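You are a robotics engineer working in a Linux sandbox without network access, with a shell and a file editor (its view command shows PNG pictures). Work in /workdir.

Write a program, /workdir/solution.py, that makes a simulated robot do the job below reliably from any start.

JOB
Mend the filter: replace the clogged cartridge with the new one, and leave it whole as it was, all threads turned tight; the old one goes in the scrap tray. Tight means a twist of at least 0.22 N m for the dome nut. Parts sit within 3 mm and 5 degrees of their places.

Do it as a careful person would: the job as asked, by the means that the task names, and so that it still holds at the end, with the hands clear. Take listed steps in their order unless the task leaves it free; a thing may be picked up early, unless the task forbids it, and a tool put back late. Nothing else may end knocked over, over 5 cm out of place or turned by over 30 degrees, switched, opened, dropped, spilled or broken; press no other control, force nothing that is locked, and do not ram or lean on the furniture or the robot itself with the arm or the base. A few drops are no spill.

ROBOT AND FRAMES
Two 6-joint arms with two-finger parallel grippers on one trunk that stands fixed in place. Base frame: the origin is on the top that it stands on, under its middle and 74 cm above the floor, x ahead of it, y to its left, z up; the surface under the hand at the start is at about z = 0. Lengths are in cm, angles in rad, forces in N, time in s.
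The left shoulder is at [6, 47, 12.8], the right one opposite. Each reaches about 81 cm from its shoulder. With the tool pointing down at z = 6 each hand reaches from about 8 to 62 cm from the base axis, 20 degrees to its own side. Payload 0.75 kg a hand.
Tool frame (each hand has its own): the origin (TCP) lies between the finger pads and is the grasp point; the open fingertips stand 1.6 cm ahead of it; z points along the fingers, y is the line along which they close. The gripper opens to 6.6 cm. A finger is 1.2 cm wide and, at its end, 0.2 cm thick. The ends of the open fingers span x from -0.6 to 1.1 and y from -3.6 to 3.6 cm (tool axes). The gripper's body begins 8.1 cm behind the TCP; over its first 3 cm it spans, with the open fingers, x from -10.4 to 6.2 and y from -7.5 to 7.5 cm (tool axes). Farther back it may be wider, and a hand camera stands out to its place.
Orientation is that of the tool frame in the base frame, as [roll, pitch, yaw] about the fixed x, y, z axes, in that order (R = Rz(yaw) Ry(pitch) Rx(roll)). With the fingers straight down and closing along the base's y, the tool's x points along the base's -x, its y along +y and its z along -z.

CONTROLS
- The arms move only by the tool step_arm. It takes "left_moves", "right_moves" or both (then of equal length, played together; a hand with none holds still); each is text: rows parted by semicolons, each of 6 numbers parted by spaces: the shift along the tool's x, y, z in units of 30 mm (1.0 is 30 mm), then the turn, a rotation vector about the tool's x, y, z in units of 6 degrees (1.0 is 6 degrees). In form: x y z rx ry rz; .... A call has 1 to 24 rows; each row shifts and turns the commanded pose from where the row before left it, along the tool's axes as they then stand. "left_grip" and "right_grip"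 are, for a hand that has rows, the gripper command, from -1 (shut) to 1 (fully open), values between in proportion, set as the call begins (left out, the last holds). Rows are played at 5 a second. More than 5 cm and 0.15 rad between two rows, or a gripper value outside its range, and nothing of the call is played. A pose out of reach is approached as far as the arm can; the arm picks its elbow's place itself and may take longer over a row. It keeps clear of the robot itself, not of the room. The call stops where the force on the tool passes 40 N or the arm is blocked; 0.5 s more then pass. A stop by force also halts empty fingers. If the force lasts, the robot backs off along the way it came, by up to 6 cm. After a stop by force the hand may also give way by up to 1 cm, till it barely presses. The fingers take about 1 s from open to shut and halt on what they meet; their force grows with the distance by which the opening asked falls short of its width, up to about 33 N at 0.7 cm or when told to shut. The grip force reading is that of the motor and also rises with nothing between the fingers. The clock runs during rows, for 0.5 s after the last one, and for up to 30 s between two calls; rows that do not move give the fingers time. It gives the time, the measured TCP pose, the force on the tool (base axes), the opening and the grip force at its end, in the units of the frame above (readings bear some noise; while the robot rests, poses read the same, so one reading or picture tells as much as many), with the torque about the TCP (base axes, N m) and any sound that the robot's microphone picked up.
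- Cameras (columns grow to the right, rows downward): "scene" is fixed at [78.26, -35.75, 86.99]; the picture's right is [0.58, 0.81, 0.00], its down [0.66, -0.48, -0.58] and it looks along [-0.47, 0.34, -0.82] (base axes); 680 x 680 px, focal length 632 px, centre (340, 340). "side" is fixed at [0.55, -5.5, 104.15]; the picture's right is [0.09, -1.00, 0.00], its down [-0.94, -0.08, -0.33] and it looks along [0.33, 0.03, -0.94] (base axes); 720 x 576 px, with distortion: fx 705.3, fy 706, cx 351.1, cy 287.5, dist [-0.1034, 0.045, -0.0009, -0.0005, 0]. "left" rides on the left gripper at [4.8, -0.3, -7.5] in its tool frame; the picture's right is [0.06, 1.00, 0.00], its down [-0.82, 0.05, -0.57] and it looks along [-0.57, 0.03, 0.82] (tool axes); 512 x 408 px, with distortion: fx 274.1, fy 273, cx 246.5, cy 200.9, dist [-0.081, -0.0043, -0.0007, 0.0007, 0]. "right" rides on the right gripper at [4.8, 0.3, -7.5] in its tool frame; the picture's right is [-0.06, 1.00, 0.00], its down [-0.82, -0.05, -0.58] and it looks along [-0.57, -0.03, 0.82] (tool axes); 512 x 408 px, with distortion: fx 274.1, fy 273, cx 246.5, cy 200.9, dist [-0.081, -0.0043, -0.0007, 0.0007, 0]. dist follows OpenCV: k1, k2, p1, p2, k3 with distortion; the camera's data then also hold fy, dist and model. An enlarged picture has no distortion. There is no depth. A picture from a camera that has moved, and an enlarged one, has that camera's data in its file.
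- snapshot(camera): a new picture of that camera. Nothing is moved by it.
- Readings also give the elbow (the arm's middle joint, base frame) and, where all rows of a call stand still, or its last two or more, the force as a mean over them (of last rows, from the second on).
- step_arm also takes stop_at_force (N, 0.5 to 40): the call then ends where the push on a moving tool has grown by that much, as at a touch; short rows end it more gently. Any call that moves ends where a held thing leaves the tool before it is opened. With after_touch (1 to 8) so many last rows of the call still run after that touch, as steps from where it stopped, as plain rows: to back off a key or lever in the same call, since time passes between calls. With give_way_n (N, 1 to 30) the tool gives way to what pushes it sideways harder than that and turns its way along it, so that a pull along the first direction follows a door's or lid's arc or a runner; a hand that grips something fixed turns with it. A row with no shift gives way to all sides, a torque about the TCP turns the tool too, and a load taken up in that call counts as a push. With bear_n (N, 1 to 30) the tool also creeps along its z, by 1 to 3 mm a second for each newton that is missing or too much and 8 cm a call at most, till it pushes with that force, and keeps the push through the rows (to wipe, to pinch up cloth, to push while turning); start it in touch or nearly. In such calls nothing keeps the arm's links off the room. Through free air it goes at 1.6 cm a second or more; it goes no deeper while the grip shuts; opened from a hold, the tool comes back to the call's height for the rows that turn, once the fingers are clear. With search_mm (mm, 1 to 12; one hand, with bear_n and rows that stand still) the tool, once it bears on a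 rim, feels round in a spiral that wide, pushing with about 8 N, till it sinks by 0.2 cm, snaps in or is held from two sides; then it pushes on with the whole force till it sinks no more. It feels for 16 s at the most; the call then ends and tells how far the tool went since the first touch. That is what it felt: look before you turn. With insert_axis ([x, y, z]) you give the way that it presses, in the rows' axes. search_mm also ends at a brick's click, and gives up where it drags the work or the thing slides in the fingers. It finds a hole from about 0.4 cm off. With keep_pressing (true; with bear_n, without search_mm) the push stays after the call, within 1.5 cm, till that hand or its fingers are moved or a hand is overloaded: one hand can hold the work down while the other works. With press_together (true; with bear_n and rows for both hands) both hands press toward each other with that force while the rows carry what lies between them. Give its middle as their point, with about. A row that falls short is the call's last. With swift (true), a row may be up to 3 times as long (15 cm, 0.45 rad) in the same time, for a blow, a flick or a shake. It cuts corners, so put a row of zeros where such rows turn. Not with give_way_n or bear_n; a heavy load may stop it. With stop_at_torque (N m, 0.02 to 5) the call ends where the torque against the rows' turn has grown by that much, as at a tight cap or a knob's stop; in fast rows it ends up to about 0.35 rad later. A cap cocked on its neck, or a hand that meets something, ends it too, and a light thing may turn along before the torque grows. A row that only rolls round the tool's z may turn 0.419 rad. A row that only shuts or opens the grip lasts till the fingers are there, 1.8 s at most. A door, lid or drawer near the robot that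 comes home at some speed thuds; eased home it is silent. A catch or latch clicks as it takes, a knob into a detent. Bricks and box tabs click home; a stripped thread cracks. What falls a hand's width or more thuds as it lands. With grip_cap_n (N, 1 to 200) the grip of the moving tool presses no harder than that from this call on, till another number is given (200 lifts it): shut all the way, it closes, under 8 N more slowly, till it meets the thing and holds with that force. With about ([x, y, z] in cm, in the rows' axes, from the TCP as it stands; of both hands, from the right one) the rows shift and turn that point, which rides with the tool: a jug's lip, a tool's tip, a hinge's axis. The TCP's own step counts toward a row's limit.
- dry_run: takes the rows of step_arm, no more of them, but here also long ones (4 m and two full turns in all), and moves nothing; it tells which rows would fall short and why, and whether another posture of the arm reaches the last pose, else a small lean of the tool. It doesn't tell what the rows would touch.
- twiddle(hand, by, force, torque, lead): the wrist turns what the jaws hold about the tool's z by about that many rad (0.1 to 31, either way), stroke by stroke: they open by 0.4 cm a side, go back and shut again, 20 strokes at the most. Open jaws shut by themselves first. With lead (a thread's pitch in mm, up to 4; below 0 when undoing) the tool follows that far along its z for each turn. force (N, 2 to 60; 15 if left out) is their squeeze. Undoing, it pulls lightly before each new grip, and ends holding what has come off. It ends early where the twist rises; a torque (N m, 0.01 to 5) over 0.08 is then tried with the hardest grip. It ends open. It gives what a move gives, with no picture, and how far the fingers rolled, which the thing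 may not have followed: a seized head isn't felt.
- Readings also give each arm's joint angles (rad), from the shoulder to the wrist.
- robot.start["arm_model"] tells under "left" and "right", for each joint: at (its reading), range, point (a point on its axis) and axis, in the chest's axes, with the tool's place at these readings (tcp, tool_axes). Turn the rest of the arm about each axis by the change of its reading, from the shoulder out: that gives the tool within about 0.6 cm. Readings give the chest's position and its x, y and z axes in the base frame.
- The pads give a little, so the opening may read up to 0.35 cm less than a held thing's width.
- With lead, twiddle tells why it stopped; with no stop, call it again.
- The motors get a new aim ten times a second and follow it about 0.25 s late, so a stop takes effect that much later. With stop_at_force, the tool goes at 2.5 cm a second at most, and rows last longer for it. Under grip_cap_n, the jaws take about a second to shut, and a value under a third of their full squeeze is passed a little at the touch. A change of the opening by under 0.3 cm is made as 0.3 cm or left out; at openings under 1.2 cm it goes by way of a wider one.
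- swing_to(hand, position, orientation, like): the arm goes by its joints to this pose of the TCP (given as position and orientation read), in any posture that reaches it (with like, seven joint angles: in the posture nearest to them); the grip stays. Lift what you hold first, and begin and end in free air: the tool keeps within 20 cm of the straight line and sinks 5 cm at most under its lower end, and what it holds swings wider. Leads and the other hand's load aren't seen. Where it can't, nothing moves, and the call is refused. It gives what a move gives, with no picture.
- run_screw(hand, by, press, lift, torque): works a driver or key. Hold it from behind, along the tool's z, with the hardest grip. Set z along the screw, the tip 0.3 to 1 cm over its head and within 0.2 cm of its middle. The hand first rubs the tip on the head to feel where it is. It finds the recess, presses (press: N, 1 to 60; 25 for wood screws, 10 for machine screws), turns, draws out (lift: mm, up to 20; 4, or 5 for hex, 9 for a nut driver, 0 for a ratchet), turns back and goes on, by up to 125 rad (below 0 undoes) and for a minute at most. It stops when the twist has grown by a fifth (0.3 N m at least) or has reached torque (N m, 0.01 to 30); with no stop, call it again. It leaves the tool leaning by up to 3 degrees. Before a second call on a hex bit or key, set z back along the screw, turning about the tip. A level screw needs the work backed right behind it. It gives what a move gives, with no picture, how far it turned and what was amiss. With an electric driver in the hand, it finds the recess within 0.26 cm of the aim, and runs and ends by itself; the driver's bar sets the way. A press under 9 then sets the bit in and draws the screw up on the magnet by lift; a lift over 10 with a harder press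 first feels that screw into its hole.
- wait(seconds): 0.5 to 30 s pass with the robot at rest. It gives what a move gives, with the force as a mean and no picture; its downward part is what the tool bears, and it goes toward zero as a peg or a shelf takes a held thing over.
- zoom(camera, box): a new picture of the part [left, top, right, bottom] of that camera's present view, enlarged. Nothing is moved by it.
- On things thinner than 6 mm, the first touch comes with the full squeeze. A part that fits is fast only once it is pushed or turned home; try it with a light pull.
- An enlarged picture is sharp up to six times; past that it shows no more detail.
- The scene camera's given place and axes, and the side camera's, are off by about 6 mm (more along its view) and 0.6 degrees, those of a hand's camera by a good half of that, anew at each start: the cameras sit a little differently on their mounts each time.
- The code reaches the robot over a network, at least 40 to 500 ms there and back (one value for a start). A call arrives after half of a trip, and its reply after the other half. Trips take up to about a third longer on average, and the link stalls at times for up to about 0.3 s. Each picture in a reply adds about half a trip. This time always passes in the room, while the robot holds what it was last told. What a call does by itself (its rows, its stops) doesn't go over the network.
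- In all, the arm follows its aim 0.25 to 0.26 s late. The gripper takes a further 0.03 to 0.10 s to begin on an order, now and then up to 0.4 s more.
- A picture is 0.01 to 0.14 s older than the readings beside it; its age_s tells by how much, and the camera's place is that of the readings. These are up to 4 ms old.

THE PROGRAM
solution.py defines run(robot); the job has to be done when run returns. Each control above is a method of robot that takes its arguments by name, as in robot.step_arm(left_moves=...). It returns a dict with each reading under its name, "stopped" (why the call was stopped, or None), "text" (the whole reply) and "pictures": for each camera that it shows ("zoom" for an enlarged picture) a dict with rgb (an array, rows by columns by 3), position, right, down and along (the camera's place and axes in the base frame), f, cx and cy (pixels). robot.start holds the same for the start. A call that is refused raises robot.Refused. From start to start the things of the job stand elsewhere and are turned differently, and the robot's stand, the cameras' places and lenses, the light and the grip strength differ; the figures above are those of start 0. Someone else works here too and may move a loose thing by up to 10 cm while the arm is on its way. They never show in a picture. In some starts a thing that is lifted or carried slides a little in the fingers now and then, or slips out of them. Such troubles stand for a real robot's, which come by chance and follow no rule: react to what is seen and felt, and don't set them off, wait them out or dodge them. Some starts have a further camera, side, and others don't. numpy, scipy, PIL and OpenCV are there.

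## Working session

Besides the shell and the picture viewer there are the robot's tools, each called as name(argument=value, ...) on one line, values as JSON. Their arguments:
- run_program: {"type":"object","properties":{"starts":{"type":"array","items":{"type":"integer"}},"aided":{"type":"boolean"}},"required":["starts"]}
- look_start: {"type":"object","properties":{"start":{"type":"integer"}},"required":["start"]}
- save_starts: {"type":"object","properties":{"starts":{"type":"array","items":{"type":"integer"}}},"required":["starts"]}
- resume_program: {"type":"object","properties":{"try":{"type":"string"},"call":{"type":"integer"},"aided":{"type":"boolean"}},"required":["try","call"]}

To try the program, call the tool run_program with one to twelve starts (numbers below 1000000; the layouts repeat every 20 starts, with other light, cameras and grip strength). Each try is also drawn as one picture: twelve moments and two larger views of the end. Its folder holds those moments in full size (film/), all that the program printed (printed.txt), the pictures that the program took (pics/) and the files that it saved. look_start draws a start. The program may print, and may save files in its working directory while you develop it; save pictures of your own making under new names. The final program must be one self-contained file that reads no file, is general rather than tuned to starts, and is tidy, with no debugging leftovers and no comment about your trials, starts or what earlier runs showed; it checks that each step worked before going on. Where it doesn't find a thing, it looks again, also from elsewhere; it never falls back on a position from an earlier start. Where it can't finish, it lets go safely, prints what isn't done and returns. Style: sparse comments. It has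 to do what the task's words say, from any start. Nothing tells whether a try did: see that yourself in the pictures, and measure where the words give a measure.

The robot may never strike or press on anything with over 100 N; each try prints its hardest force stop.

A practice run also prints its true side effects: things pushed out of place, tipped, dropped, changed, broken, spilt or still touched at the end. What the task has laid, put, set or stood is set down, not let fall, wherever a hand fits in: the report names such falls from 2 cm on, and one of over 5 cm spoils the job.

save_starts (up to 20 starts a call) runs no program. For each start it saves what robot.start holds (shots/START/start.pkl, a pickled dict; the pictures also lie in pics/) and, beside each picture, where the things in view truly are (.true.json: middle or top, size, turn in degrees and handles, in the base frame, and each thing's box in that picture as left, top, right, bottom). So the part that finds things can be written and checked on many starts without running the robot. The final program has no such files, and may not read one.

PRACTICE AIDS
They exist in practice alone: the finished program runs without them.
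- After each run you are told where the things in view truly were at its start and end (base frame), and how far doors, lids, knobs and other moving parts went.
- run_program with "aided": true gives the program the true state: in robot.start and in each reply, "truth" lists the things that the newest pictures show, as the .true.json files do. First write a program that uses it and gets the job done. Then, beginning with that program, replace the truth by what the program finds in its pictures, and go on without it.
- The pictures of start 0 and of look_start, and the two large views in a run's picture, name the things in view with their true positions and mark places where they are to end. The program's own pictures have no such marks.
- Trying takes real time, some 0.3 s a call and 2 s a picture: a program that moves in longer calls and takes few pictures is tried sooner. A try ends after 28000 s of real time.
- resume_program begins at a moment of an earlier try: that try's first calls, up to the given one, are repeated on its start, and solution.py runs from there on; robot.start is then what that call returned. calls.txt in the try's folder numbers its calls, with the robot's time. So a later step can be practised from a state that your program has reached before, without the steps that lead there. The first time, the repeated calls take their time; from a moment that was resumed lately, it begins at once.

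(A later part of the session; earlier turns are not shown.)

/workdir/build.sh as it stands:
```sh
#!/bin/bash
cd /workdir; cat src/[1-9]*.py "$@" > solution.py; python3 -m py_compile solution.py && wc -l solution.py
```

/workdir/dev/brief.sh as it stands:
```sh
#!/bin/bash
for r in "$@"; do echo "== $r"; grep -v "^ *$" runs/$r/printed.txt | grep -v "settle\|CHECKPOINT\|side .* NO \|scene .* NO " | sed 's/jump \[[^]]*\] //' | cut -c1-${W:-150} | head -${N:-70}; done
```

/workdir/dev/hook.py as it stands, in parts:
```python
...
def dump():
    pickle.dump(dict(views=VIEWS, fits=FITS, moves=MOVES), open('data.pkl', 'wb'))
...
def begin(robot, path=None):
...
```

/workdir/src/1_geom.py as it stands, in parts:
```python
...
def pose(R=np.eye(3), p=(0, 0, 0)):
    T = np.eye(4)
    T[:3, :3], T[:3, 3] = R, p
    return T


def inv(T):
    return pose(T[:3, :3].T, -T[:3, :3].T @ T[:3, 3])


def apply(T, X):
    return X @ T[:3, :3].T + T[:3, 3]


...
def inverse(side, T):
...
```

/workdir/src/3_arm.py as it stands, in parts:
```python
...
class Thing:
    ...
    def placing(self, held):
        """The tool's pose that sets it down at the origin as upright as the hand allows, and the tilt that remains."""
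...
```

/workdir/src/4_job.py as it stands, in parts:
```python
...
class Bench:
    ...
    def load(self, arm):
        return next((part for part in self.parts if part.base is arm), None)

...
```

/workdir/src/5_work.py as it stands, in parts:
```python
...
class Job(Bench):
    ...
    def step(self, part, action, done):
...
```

```bash
cd /workdir && cat dev/x3.py; grep -A75 "STEP fit pressure" runs/042_start126/printed.txt | cut -c1-190
```

```text
_odd = Job.odd_grip
def odd_grip(self, arm, part):
    t = time.time(); g = _odd(self, arm, part); T = part.pose() @ g
    print('  GRIP', arm.name, 'z', T[:3, 2], 'y', T[:3, 1], 'q', inverse(arm.name, T), 'hold', apply(g, np.array([0.2, 0, 0.9])), 'lam %.2f' % np.arccos(-g[2, 2]), 'tilt', part.placing(inv(g))[1], '%.1fs' % (time.time() - t))
    return g
Job.odd_grip = odd_grip
def run(robot):
    import glob
    t = robot.start['t']
    path = min(glob.glob('/workdir/runs/030_*/dropped.pkl'), key=lambda f: abs(np.subtract(pickle.load(open(f, 'rb'))['readings']['left_joint angles'], robot.start['left_joint angles'])).sum() + abs(np.subtract(pickle.load(open(f, 'rb'))['readings']['right_joint angles'], robot.start['right_joint angles'])).sum())
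    print(path)
    j = begin(robot, path[len('/workdir/runs/'):-4])
    for p in j.parts: p.fallen = True
    try:
        for name in ORDER:
            part = getattr(j, name)
            try:
                j.step(part, j.park, j.parked)
            except Setback as why:
                print(f'Given up: {why}.')
    finally:
        dump(); print(' ' * 2400); print('END t', j.readings['t'])
ORDER = ['dome', 'old', 'new']
STEP fit pressure disc t 541.1 call 241
CHECKPOINT fit_disc call 241 t 541.1
  t558 v61 f56 right pressure disc ok 1.00/97 jump [0.   0.01 0.17] at [ 35.23 -51.98   0.62] tilt 0.0 true [34.8, -52.0, 0.6] 0 -147.0 
  settle right [ 34.69 -51.67  11.75] calls 0 err [ 0.2   0.1  -0.07] deg [ 0.   0.2 -0. ] F [ 4.  1. -1.]
  settle right [ 34.69 -51.67   5.75] calls 1 err [ 0.32 -0.03  0.2 ] deg [-0.4  0.3  0.3] F [ 5. -1. -2.]
  t562 v62 f57 right pressure disc ok 0.90/111 jump [-0.   -0.03  0.01] at [ 35.23 -51.99   0.62] tilt 0.0 true [34.8, -52.0, 0.6] 0 -147.0 
  settle right [ 34.69 -51.68   5.75] calls 3 err [-0.01  0.07 -0.05] deg [ 0.2 -0.3 -0.3] F [ 2.  0. -3.]
  settle right [ 34.69 -51.68   1.75] calls 1 err [-0.02 -0.07 -0.06] deg [-0.3 -0.3  0.1] F [ 7.  1. -3.]
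  t571 v63 f58 right pressure disc ok 0.99/139 jump [ 0.02 -0.01 -0.02] at [ 35.23 -51.99   0.62] tilt 0.0 true [34.8, -52.0, 0.6] 0 -147.0 
  settle right [ 34.69 -51.68   1.75] calls 0 err [-0.04 -0.06 -0.04] deg [-0.3 -0.3  0.1] F [ 7.  1. -3.]
  t578 v64 f59 right pressure disc ok 0.95/107 jump [ 0.1  -0.05  0.07] at [ 35.26 -51.89   2.8 ] tilt 0.6 true [34.9, -51.9, 2.8] 1 -147.0 [-0.17 -0.02  1.79]
  t590 v65 f60 right pressure disc ok 1.00/111 jump [ 0. -0. -0.] at [29.18 -4.13 18.78] tilt 0.6 true [29.3, -4.1, 18.8] 1 -78.0 [-0.17 -0.02  1.79]
  t590 v66 f61 right filter head ok 0.97/348 jump [ 0.01 -0.02 -0.06] at [35.1   1.01  7.94] tilt 0.1 true [35.3, 1.0, 8.0] 0 -86.0 
  t597 v67 f62 right pressure disc ok 0.98/106 jump [ 0. -0. -0.] at [35.34  1.11 17.06] tilt 0.2 true [35.6, 1.1, 17.0] 0 -78.0 [-0.17 -0.02  1.8 ]
  t597 v68 f63 right filter head ok 0.95/79 jump [ 0.02 -0.01 -0.01] at [35.1   1.01  7.94] tilt 0.1 true [35.3, 1.0, 8.0] 0 -86.0 
  settle right [34.55  0.56 17.95] calls 5 err [-0.05 -0.02 -0.07] deg [ 0.  -0.2 -0.2] F [-1. -2. -2.]
   lower pressure disc [15.9] tries 1 [-0.    0.1  15.17] [1.5 3.1 1.4]
  t612 v69 f64 right pressure disc ok 1.00/105 jump [ 0. -0.  0.] at [35.    1.12 15.89] tilt 0.2 true [35.3, 1.1, 15.8] 0 -78.0 [-0.17 -0.02  1.8 ]
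  t612 v70 f65 right filter head ok 0.84/82 jump [-0.12  0.18 -0.01] at [35.    1.16  7.94] tilt 0.3 true [35.3, 1.0, 8.0] 0 -86.0 
  settle right [34.44  0.73 16.6 ] calls 8 err [ 0.05 -0.05  0.05] deg [-0.2  0.  -0. ] F [-1. -2. -2.]
  t632 v71 f66 right pressure disc ok 1.00/105 jump [-0.   -0.01  0.  ] at [35.03  1.14 16.08] tilt 0.4 true [35.3, 1.1, 16.0] 1 -77.0 [-0.17 -0.02  1.79]
  t632 v72 f67 right filter head ok 0.84/85 jump [ 0.04  0.02 -0.  ] at [35.01  1.16  7.94] tilt 0.4 true [35.3, 1.0, 8.0] 0 -86.0 
  settle right [34.41  0.79 16.6 ] calls 10 err [ 0.1  -0.1   0.03] deg [-0.2  0.   0.2] F [-3. -9. -2.]
  t656 v73 f68 right pressure disc ok 1.00/100 jump [-0.03 -0.02  0.02] at [35.02  1.13 16.13] tilt 0.3 true [35.3, 1.1, 16.0] 1 -76.0 [-0.21 -0.02  1.76]
  t656 v74 f69 right filter head ok 0.84/77 jump [-0.03  0.03 -0.  ] at [35.01  1.17  7.94] tilt 0.4 true [35.3, 1.0, 8.0] 0 -86.0 
  settle right [34.48  0.69 16.58] calls 3 err [ 0.   -0.05 -0.12] deg [ 0.  -0.3 -0. ] F [-2. -4. -1.]
  t668 v75 f70 right pressure disc ok 1.00/106 jump [ 0. -0.  0.] at [35.03  1.09 16.12] tilt 0.2 true [35.3, 1.1, 16.0] 1 -76.0 [-0.22 -0.02  1.75]
  t668 v76 f71 right filter head ok 0.84/74 jump [ 0.03 -0.01  0.  ] at [35.01  1.16  7.94] tilt 0.4 true [35.3, 1.0, 8.0] 0 -86.0 
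  settle right [34.54  0.86 16.57] calls 10 err [ 0.09 -0.1  -0.06] deg [-0.2 -0.1  0. ] F [ -9. -16.   1.]
  t692 v77 f72 right pressure disc ok 1.00/91 jump [-0.02 -0.02  0.03] at [35.15  1.18 15.85] tilt 2.0 true [35.4, 1.2, 15.8] 3 -75.0 [-0.27 -0.    1.69]
  t692 v78 f73 right filter head ok 0.81/74 jump [0.09 0.06 0.01] at [35.03  1.18  7.94] tilt 0.4 true [35.3, 1.1, 8.0] 0 -86.0 
  settle right [34.39  0.77 16.52] calls 10 err [ 0.19 -0.06 -0.07] deg [-0.1  0.  -0.1] F [-0. -2.  2.]
  t716 v79 f74 right pressure disc ok 1.00/97 jump [-0. -0.  0.] at [35.03  1.18 15.91] tilt 0.2 true [35.3, 1.2, 15.9] 1 -75.0 [-0.27 -0.    1.69]
  t716 v80 f75 right filter head ok 0.76/63 jump [-0.03  0.03 -0.01] at [35.03  1.18  7.94] tilt 0.4 true [35.3, 1.1, 8.0] 0 -86.0 
  settle right [34.62  0.73 16.52] calls 2 err [ 0.01 -0.01 -0.13] deg [-0.1 -0.1  0. ] F [-1.  1.  8.]
  t727 v81 f76 right pressure disc ok 1.00/92 jump [ 0. -0.  0.] at [35.06  1.18 15.75] tilt 0.2 true [35.3, 1.2, 15.7] 1 -75.0 [-0.27 -0.    1.68]
  t727 v82 f77 right filter head ok 0.84/76 jump [ 0.03  0.03 -0.01] at [35.04  1.19  7.94] tilt 0.4 true [35.3, 1.1, 8.0] 0 -86.0 
  settle right [34.47  0.95 16.51] calls 10 err [ 0.16 -0.19 -0.21] deg [-0.3 -0.3  0.3] F [ -9. -18.  -5.]
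  t750 v83 f78 right pressure disc ok 0.98/93 jump [ 0. -0.  0.] at [35.17  1.24 15.46] tilt 0.6 true [35.4, 1.3, 15.5] 3 -75.0 [-0.28 -0.    1.68]
  t750 v84 f79 right filter head ok 0.96/82 jump [0.08 0.01 0.01] at [35.05  1.19  7.94] tilt 0.4 true [35.4, 1.2, 8.0] 0 -86.0 
  settle right [34.45  0.67 16.5 ] calls 8 err [-0.02  0.01 -0.08] deg [ 0.1  0.2 -0.2] F [ 3.  4. -2.]
   lower pressure disc [14.55] tries 8 [-0.09 -0.03 13.85] [4.  5.1 2. ]
  t777 v85 f80 right filter head ok 1.00/220 jump [ 0.04 -0.05 -0.  ] at [35.06  1.19  7.94] tilt 0.4 true [35.4, 1.2, 8.0] 0 -86.0 
  t777 v86 f81 right pressure disc ok 1.00/104 jump [0.01 0.   0.04] at [35.06  1.22 13.43] tilt 0.4 true [35.4, 1.2, 13.4] 0 -75.0 [ 0.    0.01 12.84]
  t783 v87 f82 left filter head ok 0.88/359 jump [ 0.14 -0.11  0.05] at [35.1   1.17  7.94] tilt 0.4 true [35.4, 1.2, 8.0] 0 -86.0 
  t783 v87 f83 left pressure disc ok 0.71/84 jump [-0.    0.03 -0.06] at [35.11  1.22 13.37] tilt 0.5 true [35.4, 1.2, 13.4] 0 -75.0 [-0.01  0.02 12.77]
DONE fit pressure disc local [-0.01  0.02 12.77] true rel [0.  0.  5.4]
STEP fit dome t 782.8 call 373
CHECKPOINT fit_dome call 373 t 782.8
  t796 v88 f84 right dome ok 0.98/327 jump [ 0.02  0.03 -0.03] at [ 15.13 -17.87   5.34] tilt 0.0 true [15.1, -17.7, 5.4] 0 -71.0 
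  settle right [ 14.76 -18.36  19.38] calls 0 err [0.25 0.13 0.13] deg [ 0.3 -0.   0.2] F [0. 6. 3.]
  settle right [ 14.76 -18.36  13.38] calls 1 err [0.23 0.13 0.12] deg [0.3 0.  0.7] F [-1.  4.  1.]
  t799 v89 f85 right dome ok 1.00/332 jump [-0.02 -0.01 -0.03] at [ 15.13 -17.87   5.34] tilt 0.0 true [15.1, -17.7, 5.4] 0 -71.0 
  settle right [ 14.75 -18.36  13.38] calls 0 err [0.25 0.15 0.15] deg [0.3 0.  0.8] F [-1.  4.  1.]
  settle right [ 14.75 -18.36   7.68] calls 3 err [0.01 0.09 0.04] deg [ 0.2  0.1 -0.1] F [ 2.  2. -0.]
  t808 v90 f86 right dome ok 0.97/253 jump [ 0.01  0.   -0.01] at [ 15.13 -17.87   5.34] tilt 0.0 true [15.1, -17.7, 5.4] 0 -71.0 
  settle right [ 14.75 -18.36   7.67] calls 0 err [0.   0.09 0.05] deg [ 0.2  0.2 -0.2] F [ 2.  2. -0.]
  t815 v91 f87 right dome ok 0.98/435 jump [-0.04  0.02  0.01] at [ 15.12 -18.08   7.14] tilt 0.0 true [15.1, -17.9, 7.2] 0 -71.0 [-3.25 -0.01  7.  ]
  t823 v92 f88 right dome ok 0.99/402 jump [0. 0. 0.] at [28.9  -3.75 23.36] tilt 0.7 true [29.1, -3.6, 23.4] 1 -85.0 [-3.25 -0.    7.  ]
  t823 v93 f89 right filter head ok 0.90/320 jump [ 0.03 -0.07 -0.02] at [35.11  1.16  7.94] tilt 0.4 true [35.4, 1.2, 8.0] 0 -86.0 
  t832 v94 f90 right dome NO 0.83/323 jump [-0.  0.  0.] at [35.31  1.4  19.22] tilt 0.9 true [35.5, 1.4, 19.3] 1 -86.0 [-3.26 -0.    7.  ]
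  t832 v94 f91 right dome ok 0.83/323 jump [-0.  0.  0.] at [35.31  1.39 19.22] tilt 0.9 true [35.5, 1.4, 19.3] 1 -86.0 [-3.25  0.    7.  ]
  t832 v95 f92 right filter head ok 0.86/171 jump [0.1  0.06 0.01] at [35.12  1.17  7.94] tilt 0.3 true [35.4, 1.2, 8.0] 0 -86.0 
  settle right [34.62  0.82 22.08] calls 4 err [0.02 0.01 0.05] deg [-0.1 -0.1 -0.2] F [ 2.  3. -2.]
   lower dome [14.] tries 1 [-0.04  0.14 12.95] [4.4 8.4 2.8]
  settle right [34.65  0.77 14.18] calls 2 err [0.   0.07 0.02] deg [0.  0.2 0.2] F [-2. -2. -1.]
  t853 v96 f93 right dome ok 0.93/214 jump [-0.  0.  0.] at [35.1   1.22 10.77] tilt 0.1 true [35.4, 1.3, 10.8] 0 -86.0 [-3.25  0.    7.  ]
  t853 v97 f94 right filter head ok 0.89/134 jump [0.01 0.01 0.04] at [35.12  1.18  7.94] tilt 0.3 true [35.4, 1.2, 8.0] 0 -86.0 
  settle right [34.65  0.77 12.88] calls 2 err [-0.01  0.02 -0.11] deg [-0.  -0.1 -0.1] F [3. 7. 0.]
   lower dome [4.8] tries 1 [0.07 0.03 3.92] [1.8 4.6 3.1]
  t869 v98 f95 right filter head ok 0.97/209 jump [ 0.06  0.01 -0.01] at [35.12  1.18  7.94] tilt 0.3 true [35.4, 1.2, 8.0] 0 -86.0 
  t869 v99 f96 right dome ok 0.91/274 jump [ 0.03 -0.08 -0.15] at [35.14  1.12  9.2 ] tilt 0.1 true [35.4, 1.2, 9.4] 0 -86.0 [0.04 0.01 3.85]
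  t875 v100 f97 left filter head ok 0.82/368 jump [ 0.16 -0.05  0.06] at [35.14  1.17  7.94] tilt 0.3 true [35.4, 1.2, 8.0] 0 -86.0 
  t875 v100 f98 left dome ok 1.00/38 jump [-0.   -0.    0.01] at [35.19  1.11  9.21] tilt 0.4 true [35.4, 1.2, 9.4] 0 -86.0 [0.06 0.07 3.87]
DONE fit dome local [0.06 0.07 3.87] true rel [0.  0.  1.4]
STEP fit dome nut t 874.6 call 416
```

```bash
cd /workdir && cat runs/02[4-8]_*/printed.txt runs/039*/printed.txt runs/04[02]*/printed.txt | grep "   lower" | sed -E 's/ +lower (.*) tries ([0-9]+).*/\1 \2/' | sort | uniq -c; python3 - <<'E'
import pickle,numpy as np
np.set_printoptions(precision=2,suppress=True,linewidth=200)
m=pickle.load(open('runs/042_start126/data.pkl','rb'))['moves']
for x in m:
    if 600<x['t']<775 and x['rows']>3: print(x['arm'],x['t'],x['rows'],'err',x['err'],'F',x['F'],x['op'])
E
```

```text
     34 dome [14.] 1
      3 dome [14.] 2
      2 dome [14.] 3
      1 dome [4.5] 8
     30 dome [4.8] 1
      6 dome [4.8] 2
      1 dome [4.8] 4
     20 dome nut [15.95] 1
      8 dome nut [15.95] 2
      3 dome nut [15.95] 3
      1 dome nut [15.95] 4
     38 new cartridge [14.55] 1
     38 new cartridge [15.9] 1
     38 new cartridge [5.5] 1
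     18 pressure disc [14.55] 1
      8 pressure disc [14.55] 2
      3 pressure disc [14.55] 3
      1 pressure disc [14.55] 4
      1 pressure disc [14.55] 7
      1 pressure disc [14.55] 8
     28 pressure disc [15.9] 1
      3 pressure disc [15.9] 2
      1 pressure disc [15.9] 3
right 609.9 9 err [0.01 0.08 0.37] F [1.5 3.1 1.4] 4.34
right 611.7 4 err [-0.09  0.09  0.04] F [ 0.7  0.1 -1.7] 4.34
right 629.7 9 err [ 0.08 -0.03  1.12] F [-3.7 -6.9  4. ] 4.3
right 632.1 7 err [ 0.06 -0.06  0.24] F [ 1.6  1.1 -0.3] 4.3
right 653.2 9 err [ 0.16 -0.1   1.13] F [-3.1 -6.1  9.5] 4.27
right 655.7 7 err [ 0.06 -0.05  0.27] F [-1.5 -5.1  0.6] 4.27
right 665.7 9 err [ 0.14 -0.01  1.16] F [-4.5 -5.8  8.4] 4.27
right 668.1 7 err [ 0.05 -0.12  0.28] F [ -5.1 -12.   -3.3] 4.27
right 689.4 9 err [0.23 0.09 1.25] F [ -7.9 -14.8   9.6] 4.27
right 692.0 7 err [ 0.19 -0.   -0.02] F [ -7.7 -16.9  -2.9] 4.27
right 713.4 9 err [ 0.17 -0.06  1.12] F [ -8.1 -14.2   4.9] 4.27
right 715.7 7 err [ 0.01 -0.06  0.07] F [ -5.6 -12.4  -3.5] 4.27
right 724.0 9 err [ 0.   -0.02  1.13] F [-6.6 -8.6 13.3] 4.27
right 726.6 7 err [ 0.05 -0.06 -0.1 ] F [ -4.5 -11.4  -2.5] 4.27
right 748.0 9 err [0.43 0.13 1.33] F [ -7.5 -12.    8.7] 4.27
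right 750.4 7 err [ 0.15 -0.   -0.38] F [-1.9 -3.7  1.9] 4.27
right 768.7 9 err [0.   0.01 0.4 ] F [4.  5.1 2. ] 4.27
right 771.1 7 err [-0.   -0.01  0.45] F [2.8 5.  3.6] 4.27
```

```bash
cd /workdir && cat > dev/x6.py <<'E'
_odd = Job.odd_grip
def odd_grip(self, arm, part):
    t = time.time(); g = _odd(self, arm, part); T = part.pose() @ g
    print('  GRIP', arm.name, 'z', T[:3, 2], 'y', T[:3, 1], 'q', inverse(arm.name, T), 'hold', apply(g, np.array([0.2, 0, 0.9])), 'lam %.2f' % np.arccos(-g[2, 2]), 'tilt', part.placing(inv(g))[1], '%.1fs' % (time.time() - t))
    return g
Job.odd_grip = odd_grip
def run(robot):
    j = begin(robot, '040_start138/fit_disc')
    try:
        j.step(j.disc, j.fit, j.seated)
    except Setback as why:
        print(f'Given up: {why}.')
    finally:
        dump(); print(' ' * 2400); print('END t', j.readings['t'])
E
./build.sh dev/hook.py dev/x6.py
```

```text
1575 solution.py
```

resume_program(try="040_start138", call=268, aided=true)

```text
start 138: the program ran to its end; ended at 675 s after 89 calls; force stops 0; side effects: none; picture: runs/043_start138/film.png
truly, at the start (base frame, cm): filter head middle [36.1, -0.3, 8.0], turned -97.0 degrees; new cartridge middle [31.1, 13.7, 4.0], turned -70.0 degrees; pressure disc middle [36.1, -0.3, 13.4], turned -97.0 degrees; filter dome middle [36.1, -0.3, 9.4], turned -97.0 degrees; dome nut middle [36.1, -0.3, 15.4], turned -97.0 degrees; clogged cartridge middle [36.1, -0.3, 8.8], turned -97.0 degrees; scrap top [40.9, -27.5, 0.4], turned -108.0 degrees; scrap tray middle [40.9, -27.5, 1.8], turned -108.0 degrees; filter leaflet middle [55.1, 24.2, 13.3], turned -88.0 degrees
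truly, at the end (base frame, cm): filter head middle [36.1, -0.3, 8.0], turned -97.0 degrees; new cartridge middle [36.1, -0.3, 8.8], turned -78.0 degrees; pressure disc middle [36.1, -0.4, 13.4], turned -165.0 degrees; filter dome middle [7.4, -17.8, 5.4], turned -123.0 degrees; dome nut middle [23.7, -11.9, 0.8], turned 59.0 degrees; clogged cartridge middle [40.7, -27.8, 4.4], turned -125.0 degrees; scrap top [40.9, -27.5, 0.4], turned -108.0 degrees; scrap tray middle [40.9, -27.5, 1.8], turned -108.0 degrees; filter leaflet middle [55.1, 24.2, 13.3], turned -88.0 degrees
] at [35.54 -0.23 13.46] tilt 0.0 true [36.1, -0.4, 13.4] 0 -165.0 [ 0.02  0.02 12.87]
                                                                                                                                                                                                                                                                                                                                                                                                                                                                                                                                                                                                                                                                                                                                                                                                                                                                                                                                                                                                                                                                                                                                                                                                                                                                                                                                                                                                                                                                                                                                                                                                                                                                                                                                                                                                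                                                                                                                                                                                                                                                                                                                                                                                                                                                                                                                                                                                                                                                                                                
END t 674.3
```

```bash
cd /workdir && W=190 dev/brief.sh 043_start138
```

```text
== 043_start138
  t530 v0 f0 right pressure disc ok 1.00/97 at [ 21.05 -21.77   0.62] tilt 0.0 true [21.5, -21.9, 0.6] 0 -96.0 
  t533 v1 f1 right pressure disc NO 0.00/0 at [ 21.05 -21.77   0.62] tilt 0.0 true [16.8, -26.1, 0.6] 0 -94.0 
  t533 v1 f2 right pressure disc NO 0.00/0 at [ 21.05 -21.77   0.62] tilt 0.0 true [16.8, -26.1, 0.6] 0 -94.0 
Setback: the pressure disc is not where it was thought to be.
  t542 v3 f3 side pressure disc ok 0.95/144 at [ 17.07 -26.04   0.6 ] tilt 0.0 true [16.8, -26.1, 0.6] 0 -94.0 
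  t547 v5 f6 right pressure disc ok 0.95/139 at [ 16.38 -26.     0.77] tilt 2.8 true [16.8, -26.1, 0.6] 0 -94.0 
  t550 v6 f9 right pressure disc ok 0.93/138 at [ 16.23 -25.94   0.83] tilt 177.0 true [16.8, -26.1, 0.6] 0 -94.0 
  GRIP right z [-0.27  0.46 -0.85] y [0.87 0.5  0.  ] q [ 0.62 -0.12  2.65  0.88  0.76  0.97] hold [-0.    0.    1.05] lam 0.56 tilt 0 1.2s
  t569 v7 f10 right pressure disc ok 0.92/132 at [ 16.43 -26.05   0.65] tilt 0.1 true [16.8, -26.1, 0.6] 0 -94.0 
  t572 v8 f11 right pressure disc ok 0.97/140 at [ 16.43 -26.05   0.65] tilt 0.1 true [16.8, -26.1, 0.6] 0 -94.0 
  t577 v9 f12 right pressure disc ok 0.97/146 at [ 16.42 -26.06   0.62] tilt 0.1 true [16.8, -26.1, 0.6] 0 -94.0 
  t582 v10 f13 right pressure disc ok 0.98/120 at [ 16.27 -26.26   2.56] tilt 0.5 true [16.7, -26.3, 2.6] 0 -94.0 [-0.38 -0.02  1.73]
  t601 v11 f14 right pressure disc ok 1.00/114 at [ 20.8  -19.94   5.14] tilt 0.8 true [21.3, -20.1, 5.1] 0 -161.0 [-0.56 -0.01  1.64]
  t613 v12 f15 right pressure disc ok 0.98/142 at [ 21.01 -19.72   0.61] tilt 0.0 true [21.5, -19.9, 0.6] 0 -162.0 
  t615 v13 f16 right pressure disc ok 1.00/97 at [ 21.02 -19.74   0.61] tilt 0.0 true [21.5, -19.9, 0.6] 0 -162.0 
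  t618 v14 f17 right pressure disc ok 1.00/97 at [ 21.02 -19.73   0.61] tilt 0.0 true [21.5, -19.9, 0.6] 0 -162.0 
  t624 v15 f18 right pressure disc ok 0.91/108 at [ 21.   -19.74   0.61] tilt 0.0 true [21.5, -19.9, 0.6] 0 -162.0 
  t630 v16 f19 right pressure disc ok 0.85/94 at [ 21.07 -19.86   2.11] tilt 1.1 true [21.6, -20.0, 2.1] 2 -162.0 [-0.33 -0.01  2.26]
  t636 v17 f20 right pressure disc ok 0.99/106 at [29.04 -5.12 18.5 ] tilt 0.2 true [29.6, -5.2, 18.5] 1 -165.0 [-0.33 -0.01  2.28]
  t636 v18 f21 right filter head ok 0.98/323 at [35.54 -0.21  7.94] tilt 0.1 true [36.1, -0.3, 8.0] 0 -97.0 
  t642 v19 f22 right pressure disc ok 1.00/101 at [35.47 -0.19 17.19] tilt 0.0 true [36.0, -0.3, 17.1] 1 -165.0 [-0.33 -0.01  2.28]
  t642 v20 f23 right filter head ok 0.98/99 at [35.54 -0.21  7.94] tilt 0.1 true [36.1, -0.3, 8.0] 0 -97.0 
  t649 v21 f24 right pressure disc ok 1.00/97 at [35.44 -0.29 15.35] tilt 0.8 true [36.0, -0.4, 15.3] 0 -165.0 [-0.33 -0.01  2.28]
  t649 v22 f25 right filter head ok 0.97/95 at [35.54 -0.21  7.94] tilt 0.1 true [36.1, -0.3, 8.0] 0 -97.0 
  t670 v23 f26 right filter head ok 1.00/210 at [35.54 -0.21  7.94] tilt 0.1 true [36.1, -0.3, 8.0] 0 -97.0 
  t670 v24 f27 right pressure disc ok 1.00/101 at [35.55 -0.24 13.46] tilt 0.0 true [36.1, -0.4, 13.4] 0 -165.0 [ 0.02  0.02 12.87]
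  t674 v25 f28 left filter head ok 0.84/334 at [35.53 -0.21  7.94] tilt 0.1 true [36.1, -0.3, 8.0] 0 -97.0 
  t674 v25 f29 left pressure disc NO 0.67/69 at [35.54 -0.23 13.46] tilt 0.0 true [36.1, -0.4, 13.4] 0 -165.0 [ 0.02  0.02 12.87]
END t 674.3
```

```bash
cd /workdir && ./build.sh && awk 'length>120' solution.py; grep -n "pickle\|open(\|truth\|print(" solution.py; python3 -m pyflakes solution.py 2>&1 | head; cp -r src old/src_g
```

```text
1476 solution.py
1446:                print(f'Setback: {why}.')
1466:                print(f'The {arm.name} hand is not clear: {why}.')
1473:        print('The filter is mended.')
1475:        print(f'Given up: {why}. Not done: ' + ', '.join(step[0] for step in job.todo) + '.')
python3.13: No module named pyflakes
```

run_program(starts=[210,211,212,213,214,215,216,217,218,219])

```text
start 210: the program ran to its end; ended at 873 s after 451 calls; force stops 0; side effects: none; picture: runs/044_start210/film.png
truly, at the start (base frame, cm): filter head middle [26.9, 12.8, 8.0], turned -86.0 degrees; new cartridge middle [21.7, 27.0, 4.0], turned -101.0 degrees; pressure disc middle [26.9, 12.8, 13.4], turned -86.0 degrees; filter dome middle [26.9, 12.8, 9.4], turned -86.0 degrees; dome nut middle [26.9, 12.8, 15.4], turned -86.0 degrees; clogged cartridge middle [26.9, 12.8, 8.8], turned -86.0 degrees; scrap top [23.3, -21.2, 0.4], turned -88.0 degrees; filter leaflet middle [47.8, 30.2, 13.3], turned -95.0 degrees; scrap tray middle [23.3, -21.2, 1.8], turned -88.0 degrees
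truly, at the end (base frame, cm): filter head middle [26.9, 12.8, 8.0], turned -87.0 degrees; new cartridge middle [26.9, 12.7, 8.8], turned -110.0 degrees; pressure disc middle [26.9, 12.8, 13.4], turned -89.0 degrees; filter dome middle [26.9, 12.8, 9.4], turned -92.0 degrees; dome nut middle [26.9, 12.8, 15.4], turned 13.0 degrees; clogged cartridge middle [23.8, -21.2, 4.4], turned -101.0 degrees; scrap top [23.3, -21.2, 0.4], turned -88.0 degrees; filter leaflet middle [47.8, 30.2, 13.3], turned -95.0 degrees; scrap tray middle [23.3, -21.2, 1.8], turned -88.0 degrees
The filter is mended.

start 211: the program ran to its end; ended at 809 s after 440 calls; force stops 0; side effects: none; picture: runs/044_start211/film.png
truly, at the start (base frame, cm): filter head middle [30.5, 1.7, 8.0], turned -98.0 degrees; new cartridge middle [27.2, 23.5, 4.0], turned -106.0 degrees; pressure disc middle [30.5, 1.7, 13.4], turned -98.0 degrees; filter dome middle [30.5, 1.7, 9.4], turned -98.0 degrees; dome nut middle [30.5, 1.7, 15.4], turned -98.0 degrees; clogged cartridge middle [30.5, 1.7, 8.8], turned -98.0 degrees; scrap top [29.1, -17.9, 0.4], turned -92.0 degrees; scrap tray middle [29.1, -17.9, 1.8], turned -92.0 degrees; filter leaflet middle [51.3, 31.0, 13.3], turned -91.0 degrees
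truly, at the end (base frame, cm): filter head middle [30.3, 1.5, 8.0], turned -96.0 degrees; new cartridge middle [30.3, 1.5, 8.8], turned -117.0 degrees; pressure disc middle [30.3, 1.5, 13.4], turned -97.0 degrees; filter dome middle [30.2, 1.6, 9.4], turned -99.0 degrees; dome nut middle [30.3, 1.5, 15.4], turned 8.0 degrees; clogged cartridge middle [29.4, -17.7, 4.4], turned -105.0 degrees; scrap top [29.1, -17.9, 0.4], turned -92.0 degrees; filter leaflet middle [51.3, 31.0, 13.3], turned -91.0 degrees; scrap tray middle [29.1, -17.9, 1.8], turned -92.0 degrees
The filter is mended.

start 212: the program ran to its end; ended at 841 s after 474 calls; force stops 0; side effects: none; picture: runs/044_start212/film.png
truly, at the start (base frame, cm): filter head middle [38.4, 2.6, 8.0], turned -100.0 degrees; new cartridge middle [33.6, 22.9, 4.0], turned -128.0 degrees; pressure disc middle [38.4, 2.6, 13.4], turned -100.0 degrees; filter dome middle [38.4, 2.6, 9.4], turned -100.0 degrees; dome nut middle [38.4, 2.6, 15.4], turned -100.0 degrees; clogged cartridge middle [38.4, 2.6, 8.8], turned -100.0 degrees; scrap top [36.0, -24.0, 0.4], turned -87.0 degrees; scrap tray middle [36.0, -24.0, 1.8], turned -87.0 degrees; filter leaflet middle [58.4, 24.2, 13.3], turned -92.0 degrees
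truly, at the end (base frame, cm): filter head middle [38.4, 2.7, 8.0], turned -100.0 degrees; new cartridge middle [38.4, 2.6, 8.8], turned -142.0 degrees; pressure disc middle [38.4, 2.6, 13.4], turned -100.0 degrees; filter dome middle [38.3, 2.7, 9.4], turned -88.0 degrees; dome nut middle [38.4, 2.7, 15.4], turned 4.0 degrees; clogged cartridge middle [35.9, -23.9, 4.4], turned -118.0 degrees; scrap top [36.0, -24.0, 0.4], turned -87.0 degrees; scrap tray middle [36.0, -24.0, 1.8], turned -87.0 degrees; filter leaflet middle [58.4, 24.2, 13.3], turned -92.0 degrees
Setback: the right arm was stopped: stopped in row 15 (right hand): the held thing left the tool; the commanded pose is now the measured one.
The filter is mended.

start 213: the program ran to its end; ended at 807 s after 454 calls; force stops 0; side effects: none; picture: runs/044_start213/film.png
truly, at the start (base frame, cm): filter head middle [19.8, 1.5, 8.0], turned -82.0 degrees; new cartridge middle [15.6, 27.1, 4.0], turned -105.0 degrees; pressure disc middle [19.8, 1.5, 13.4], turned -82.0 degrees; filter dome middle [19.8, 1.5, 9.4], turned -82.0 degrees; dome nut middle [19.8, 1.5, 15.4], turned -82.0 degrees; clogged cartridge middle [19.8, 1.5, 8.8], turned -82.0 degrees; scrap top [21.7, -20.6, 0.4], turned -112.0 degrees; filter leaflet middle [40.7, 35.2, 13.3], turned -86.0 degrees; scrap tray middle [21.7, -20.6, 1.8], turned -112.0 degrees
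truly, at the end (base frame, cm): filter head middle [19.8, 1.5, 8.0], turned -82.0 degrees; new cartridge middle [19.9, 1.4, 8.8], turned -120.0 degrees; pressure disc middle [19.8, 1.5, 13.4], turned -90.0 degrees; filter dome middle [19.8, 1.5, 9.4], turned -86.0 degrees; dome nut middle [19.8, 1.5, 15.4], turned 20.0 degrees; clogged cartridge middle [21.8, -21.0, 4.4], turned -97.0 degrees; scrap top [21.7, -20.6, 0.4], turned -112.0 degrees; filter leaflet middle [40.7, 35.2, 13.3], turned -86.0 degrees; scrap tray middle [21.7, -20.6, 1.8], turned -112.0 degrees
Setback: the pressure disc is not where it was thought to be.
The filter is mended.

start 214: the program ran to its end; ended at 849 s after 424 calls; force stops 0; side effects: none; picture: runs/044_start214/film.png
truly, at the start (base frame, cm): filter head middle [20.9, 2.8, 8.0], turned -87.0 degrees; new cartridge middle [17.8, 17.6, 4.0], turned -104.0 degrees; pressure disc middle [20.9, 2.8, 13.4], turned -87.0 degrees; filter dome middle [20.9, 2.8, 9.4], turned -87.0 degrees; dome nut middle [20.9, 2.8, 15.4], turned -87.0 degrees; clogged cartridge middle [20.9, 2.8, 8.8], turned -87.0 degrees; scrap top [23.6, -31.0, 0.4], turned -93.0 degrees; filter leaflet middle [40.8, 23.8, 13.3], turned -84.0 degrees; scrap tray middle [23.6, -31.0, 1.8], turned -93.0 degrees
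truly, at the end (base frame, cm): filter head middle [21.0, 2.9, 8.0], turned -85.0 degrees; new cartridge middle [21.0, 2.9, 8.8], turned -106.0 degrees; pressure disc middle [21.1, 3.0, 13.4], turned -85.0 degrees; filter dome middle [21.1, 2.9, 9.4], turned -86.0 degrees; dome nut middle [21.0, 2.9, 15.4], turned 32.0 degrees; clogged cartridge middle [23.6, -34.9, 4.4], turned -124.0 degrees; scrap top [23.6, -31.0, 0.4], turned -93.0 degrees; filter leaflet middle [40.8, 23.8, 13.3], turned -84.0 degrees; scrap tray middle [23.6, -31.0, 1.8], turned -93.0 degrees
The filter is mended.

start 215: the program ran to its end; ended at 804 s after 445 calls; force stops 0; side effects: none; picture: runs/044_start215/film.png
truly, at the start (base frame, cm): filter head middle [36.6, 4.4, 8.0], turned -100.0 degrees; new cartridge middle [31.0, 22.3, 4.0], turned -99.0 degrees; pressure disc middle [36.6, 4.4, 13.4], turned -100.0 degrees; filter dome middle [36.6, 4.4, 9.4], turned -100.0 degrees; dome nut middle [36.6, 4.4, 15.4], turned -100.0 degrees; clogged cartridge middle [36.6, 4.4, 8.8], turned -100.0 degrees; scrap top [38.8, -26.0, 0.4], turned -100.0 degrees; scrap tray middle [38.8, -26.0, 1.8], turned -100.0 degrees; filter leaflet middle [57.8, 26.6, 13.3], turned -94.0 degrees
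truly, at the end (base frame, cm): filter head middle [36.6, 4.4, 8.0], turned -100.0 degrees; new cartridge middle [36.5, 4.4, 8.8], turned -109.0 degrees; pressure disc middle [36.5, 4.4, 13.4], turned -110.0 degrees; filter dome middle [36.6, 4.4, 9.4], turned -100.0 degrees; dome nut middle [36.6, 4.4, 15.4], turned 15.0 degrees; clogged cartridge middle [39.1, -25.9, 4.4], turned -126.0 degrees; scrap top [38.8, -26.0, 0.4], turned -100.0 degrees; scrap tray middle [38.8, -26.0, 1.8], turned -100.0 degrees; filter leaflet middle [57.8, 26.6, 13.3], turned -94.0 degrees
truly, parts that move: brown mailer left inner wall turns from 90 (shut) to 0 (open) degrees: 0 at the start, 0 to 0 on the way, 0 at the end
The filter is mended.

start 216: the program ran to its end; ended at 1050 s after 527 calls; force stops 0; side effects: none; picture: runs/044_start216/film.png
truly, at the start (base frame, cm): filter head middle [37.1, 0.3, 8.0], turned -102.0 degrees; new cartridge middle [31.7, 23.5, 4.0], turned -118.0 degrees; pressure disc middle [37.1, 0.3, 13.4], turned -102.0 degrees; filter dome middle [37.1, 0.3, 9.4], turned -102.0 degrees; dome nut middle [37.1, 0.3, 15.4], turned -102.0 degrees; clogged cartridge middle [37.1, 0.3, 8.8], turned -102.0 degrees; scrap top [38.4, -21.9, 0.4], turned -69.0 degrees; scrap tray middle [38.4, -21.9, 1.8], turned -69.0 degrees; filter leaflet middle [59.1, 32.4, 13.3], turned -90.0 degrees
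truly, at the end (base frame, cm): filter head middle [37.1, 0.3, 8.0], turned -102.0 degrees; new cartridge middle [37.1, 0.3, 8.8], turned -133.0 degrees; pressure disc middle [37.1, 0.4, 13.4], turned -106.0 degrees; filter dome middle [37.0, 0.3, 9.4], turned -97.0 degrees; dome nut middle [37.1, 0.3, 15.4], turned 38.0 degrees; clogged cartridge middle [38.5, -22.1, 4.4], turned -121.0 degrees; scrap top [38.4, -21.9, 0.4], turned -69.0 degrees; scrap tray middle [38.4, -21.9, 1.8], turned -69.0 degrees; filter leaflet middle [59.1, 32.4, 13.3], turned -90.0 degrees
truly, parts that move: brown mailer left inner wall turns from 90 (shut) to 0 (open) degrees: 0 at the start, 0 to 0 on the way, 0 at the end
The filter is mended.

start 217: the program ran to its end; ended at 793 s after 451 calls; force stops 0; side effects: none; picture: runs/044_start217/film.png
truly, at the start (base frame, cm): filter head middle [31.5, -8.2, 8.0], turned -67.0 degrees; new cartridge middle [27.1, 14.2, 4.0], turned -102.0 degrees; pressure disc middle [31.5, -8.2, 13.4], turned -67.0 degrees; filter dome middle [31.5, -8.2, 9.4], turned -67.0 degrees; dome nut middle [31.5, -8.2, 15.4], turned -67.0 degrees; clogged cartridge middle [31.5, -8.2, 8.8], turned -67.0 degrees; scrap top [30.1, -31.6, 0.4], turned -122.0 degrees; scrap tray middle [30.1, -31.6, 1.8], turned -122.0 degrees; filter leaflet middle [53.4, 21.9, 13.3], turned -87.0 degrees
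truly, at the end (base frame, cm): filter head middle [31.5, -8.2, 8.0], turned -67.0 degrees; new cartridge middle [31.6, -8.3, 8.8], turned -116.0 degrees; pressure disc middle [31.5, -8.2, 13.4], turned -73.0 degrees; filter dome middle [31.5, -8.2, 9.4], turned -66.0 degrees; dome nut middle [31.5, -8.2, 15.4], turned 30.0 degrees; clogged cartridge middle [30.3, -31.3, 4.4], turned -92.0 degrees; scrap top [30.2, -31.6, 0.4], turned -122.0 degrees; scrap tray middle [30.2, -31.6, 1.8], turned -122.0 degrees; filter leaflet middle [53.4, 21.9, 13.3], turned -87.0 degrees
The filter is mended.

start 218: the program ran to its end; ended at 1022 s after 631 calls; force stops 0; side effects: none; picture: runs/044_start218/film.png
truly, at the start (base frame, cm): filter head middle [36.1, -0.3, 8.0], turned -97.0 degrees; new cartridge middle [31.1, 13.7, 4.0], turned -70.0 degrees; pressure disc middle [36.1, -0.3, 13.4], turned -97.0 degrees; filter dome middle [36.1, -0.3, 9.4], turned -97.0 degrees; dome nut middle [36.1, -0.3, 15.4], turned -97.0 degrees; clogged cartridge middle [36.1, -0.3, 8.8], turned -97.0 degrees; scrap top [40.9, -27.5, 0.4], turned -108.0 degrees; scrap tray middle [40.9, -27.5, 1.8], turned -108.0 degrees; filter leaflet middle [55.1, 24.2, 13.3], turned -88.0 degrees
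truly, at the end (base frame, cm): filter head middle [36.1, -0.3, 8.0], turned -97.0 degrees; new cartridge middle [36.1, -0.3, 8.8], turned -79.0 degrees; pressure disc middle [36.0, -0.3, 13.4], turned -97.0 degrees; filter dome middle [36.0, -0.3, 9.4], turned -128.0 degrees; dome nut middle [36.1, -0.3, 15.4], turned 37.0 degrees; clogged cartridge middle [40.8, -27.7, 4.4], turned -125.0 degrees; scrap top [40.9, -27.5, 0.4], turned -108.0 degrees; scrap tray middle [40.9, -27.5, 1.8], turned -108.0 degrees; filter leaflet middle [55.1, 24.2, 13.3], turned -88.0 degrees
Setback: the dome has shifted in the fingers.
The filter is mended.

start 219: the program ran to its end; ended at 890 s after 417 calls; force stops 0; side effects: none; picture: runs/044_start219/film.png
truly, at the start (base frame, cm): filter head middle [33.4, 4.5, 8.0], turned -80.0 degrees; new cartridge middle [27.7, 25.1, 4.0], turned -111.0 degrees; pressure disc middle [33.4, 4.5, 13.4], turned -80.0 degrees; filter dome middle [33.4, 4.5, 9.4], turned -80.0 degrees; dome nut middle [33.4, 4.5, 15.4], turned -80.0 degrees; clogged cartridge middle [33.4, 4.5, 8.8], turned -80.0 degrees; scrap top [34.8, -18.0, 0.4], turned -99.0 degrees; scrap tray middle [34.8, -18.0, 1.8], turned -99.0 degrees; filter leaflet middle [46.6, 37.0, 13.3], turned -88.0 degrees
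truly, at the end (base frame, cm): filter head middle [33.4, 4.5, 8.0], turned -80.0 degrees; new cartridge middle [33.5, 4.4, 8.8], turned -122.0 degrees; pressure disc middle [33.5, 4.6, 13.4], turned -75.0 degrees; filter dome middle [33.4, 4.5, 9.4], turned -80.0 degrees; dome nut middle [33.4, 4.5, 15.4], turned 29.0 degrees; clogged cartridge middle [34.8, -18.0, 4.4], turned -97.0 degrees; scrap top [34.8, -18.0, 0.4], turned -99.0 degrees; filter leaflet middle [46.6, 37.0, 13.3], turned -88.0 degrees; scrap tray middle [34.8, -18.0, 1.8], turned -99.0 degrees
The filter is mended.
```

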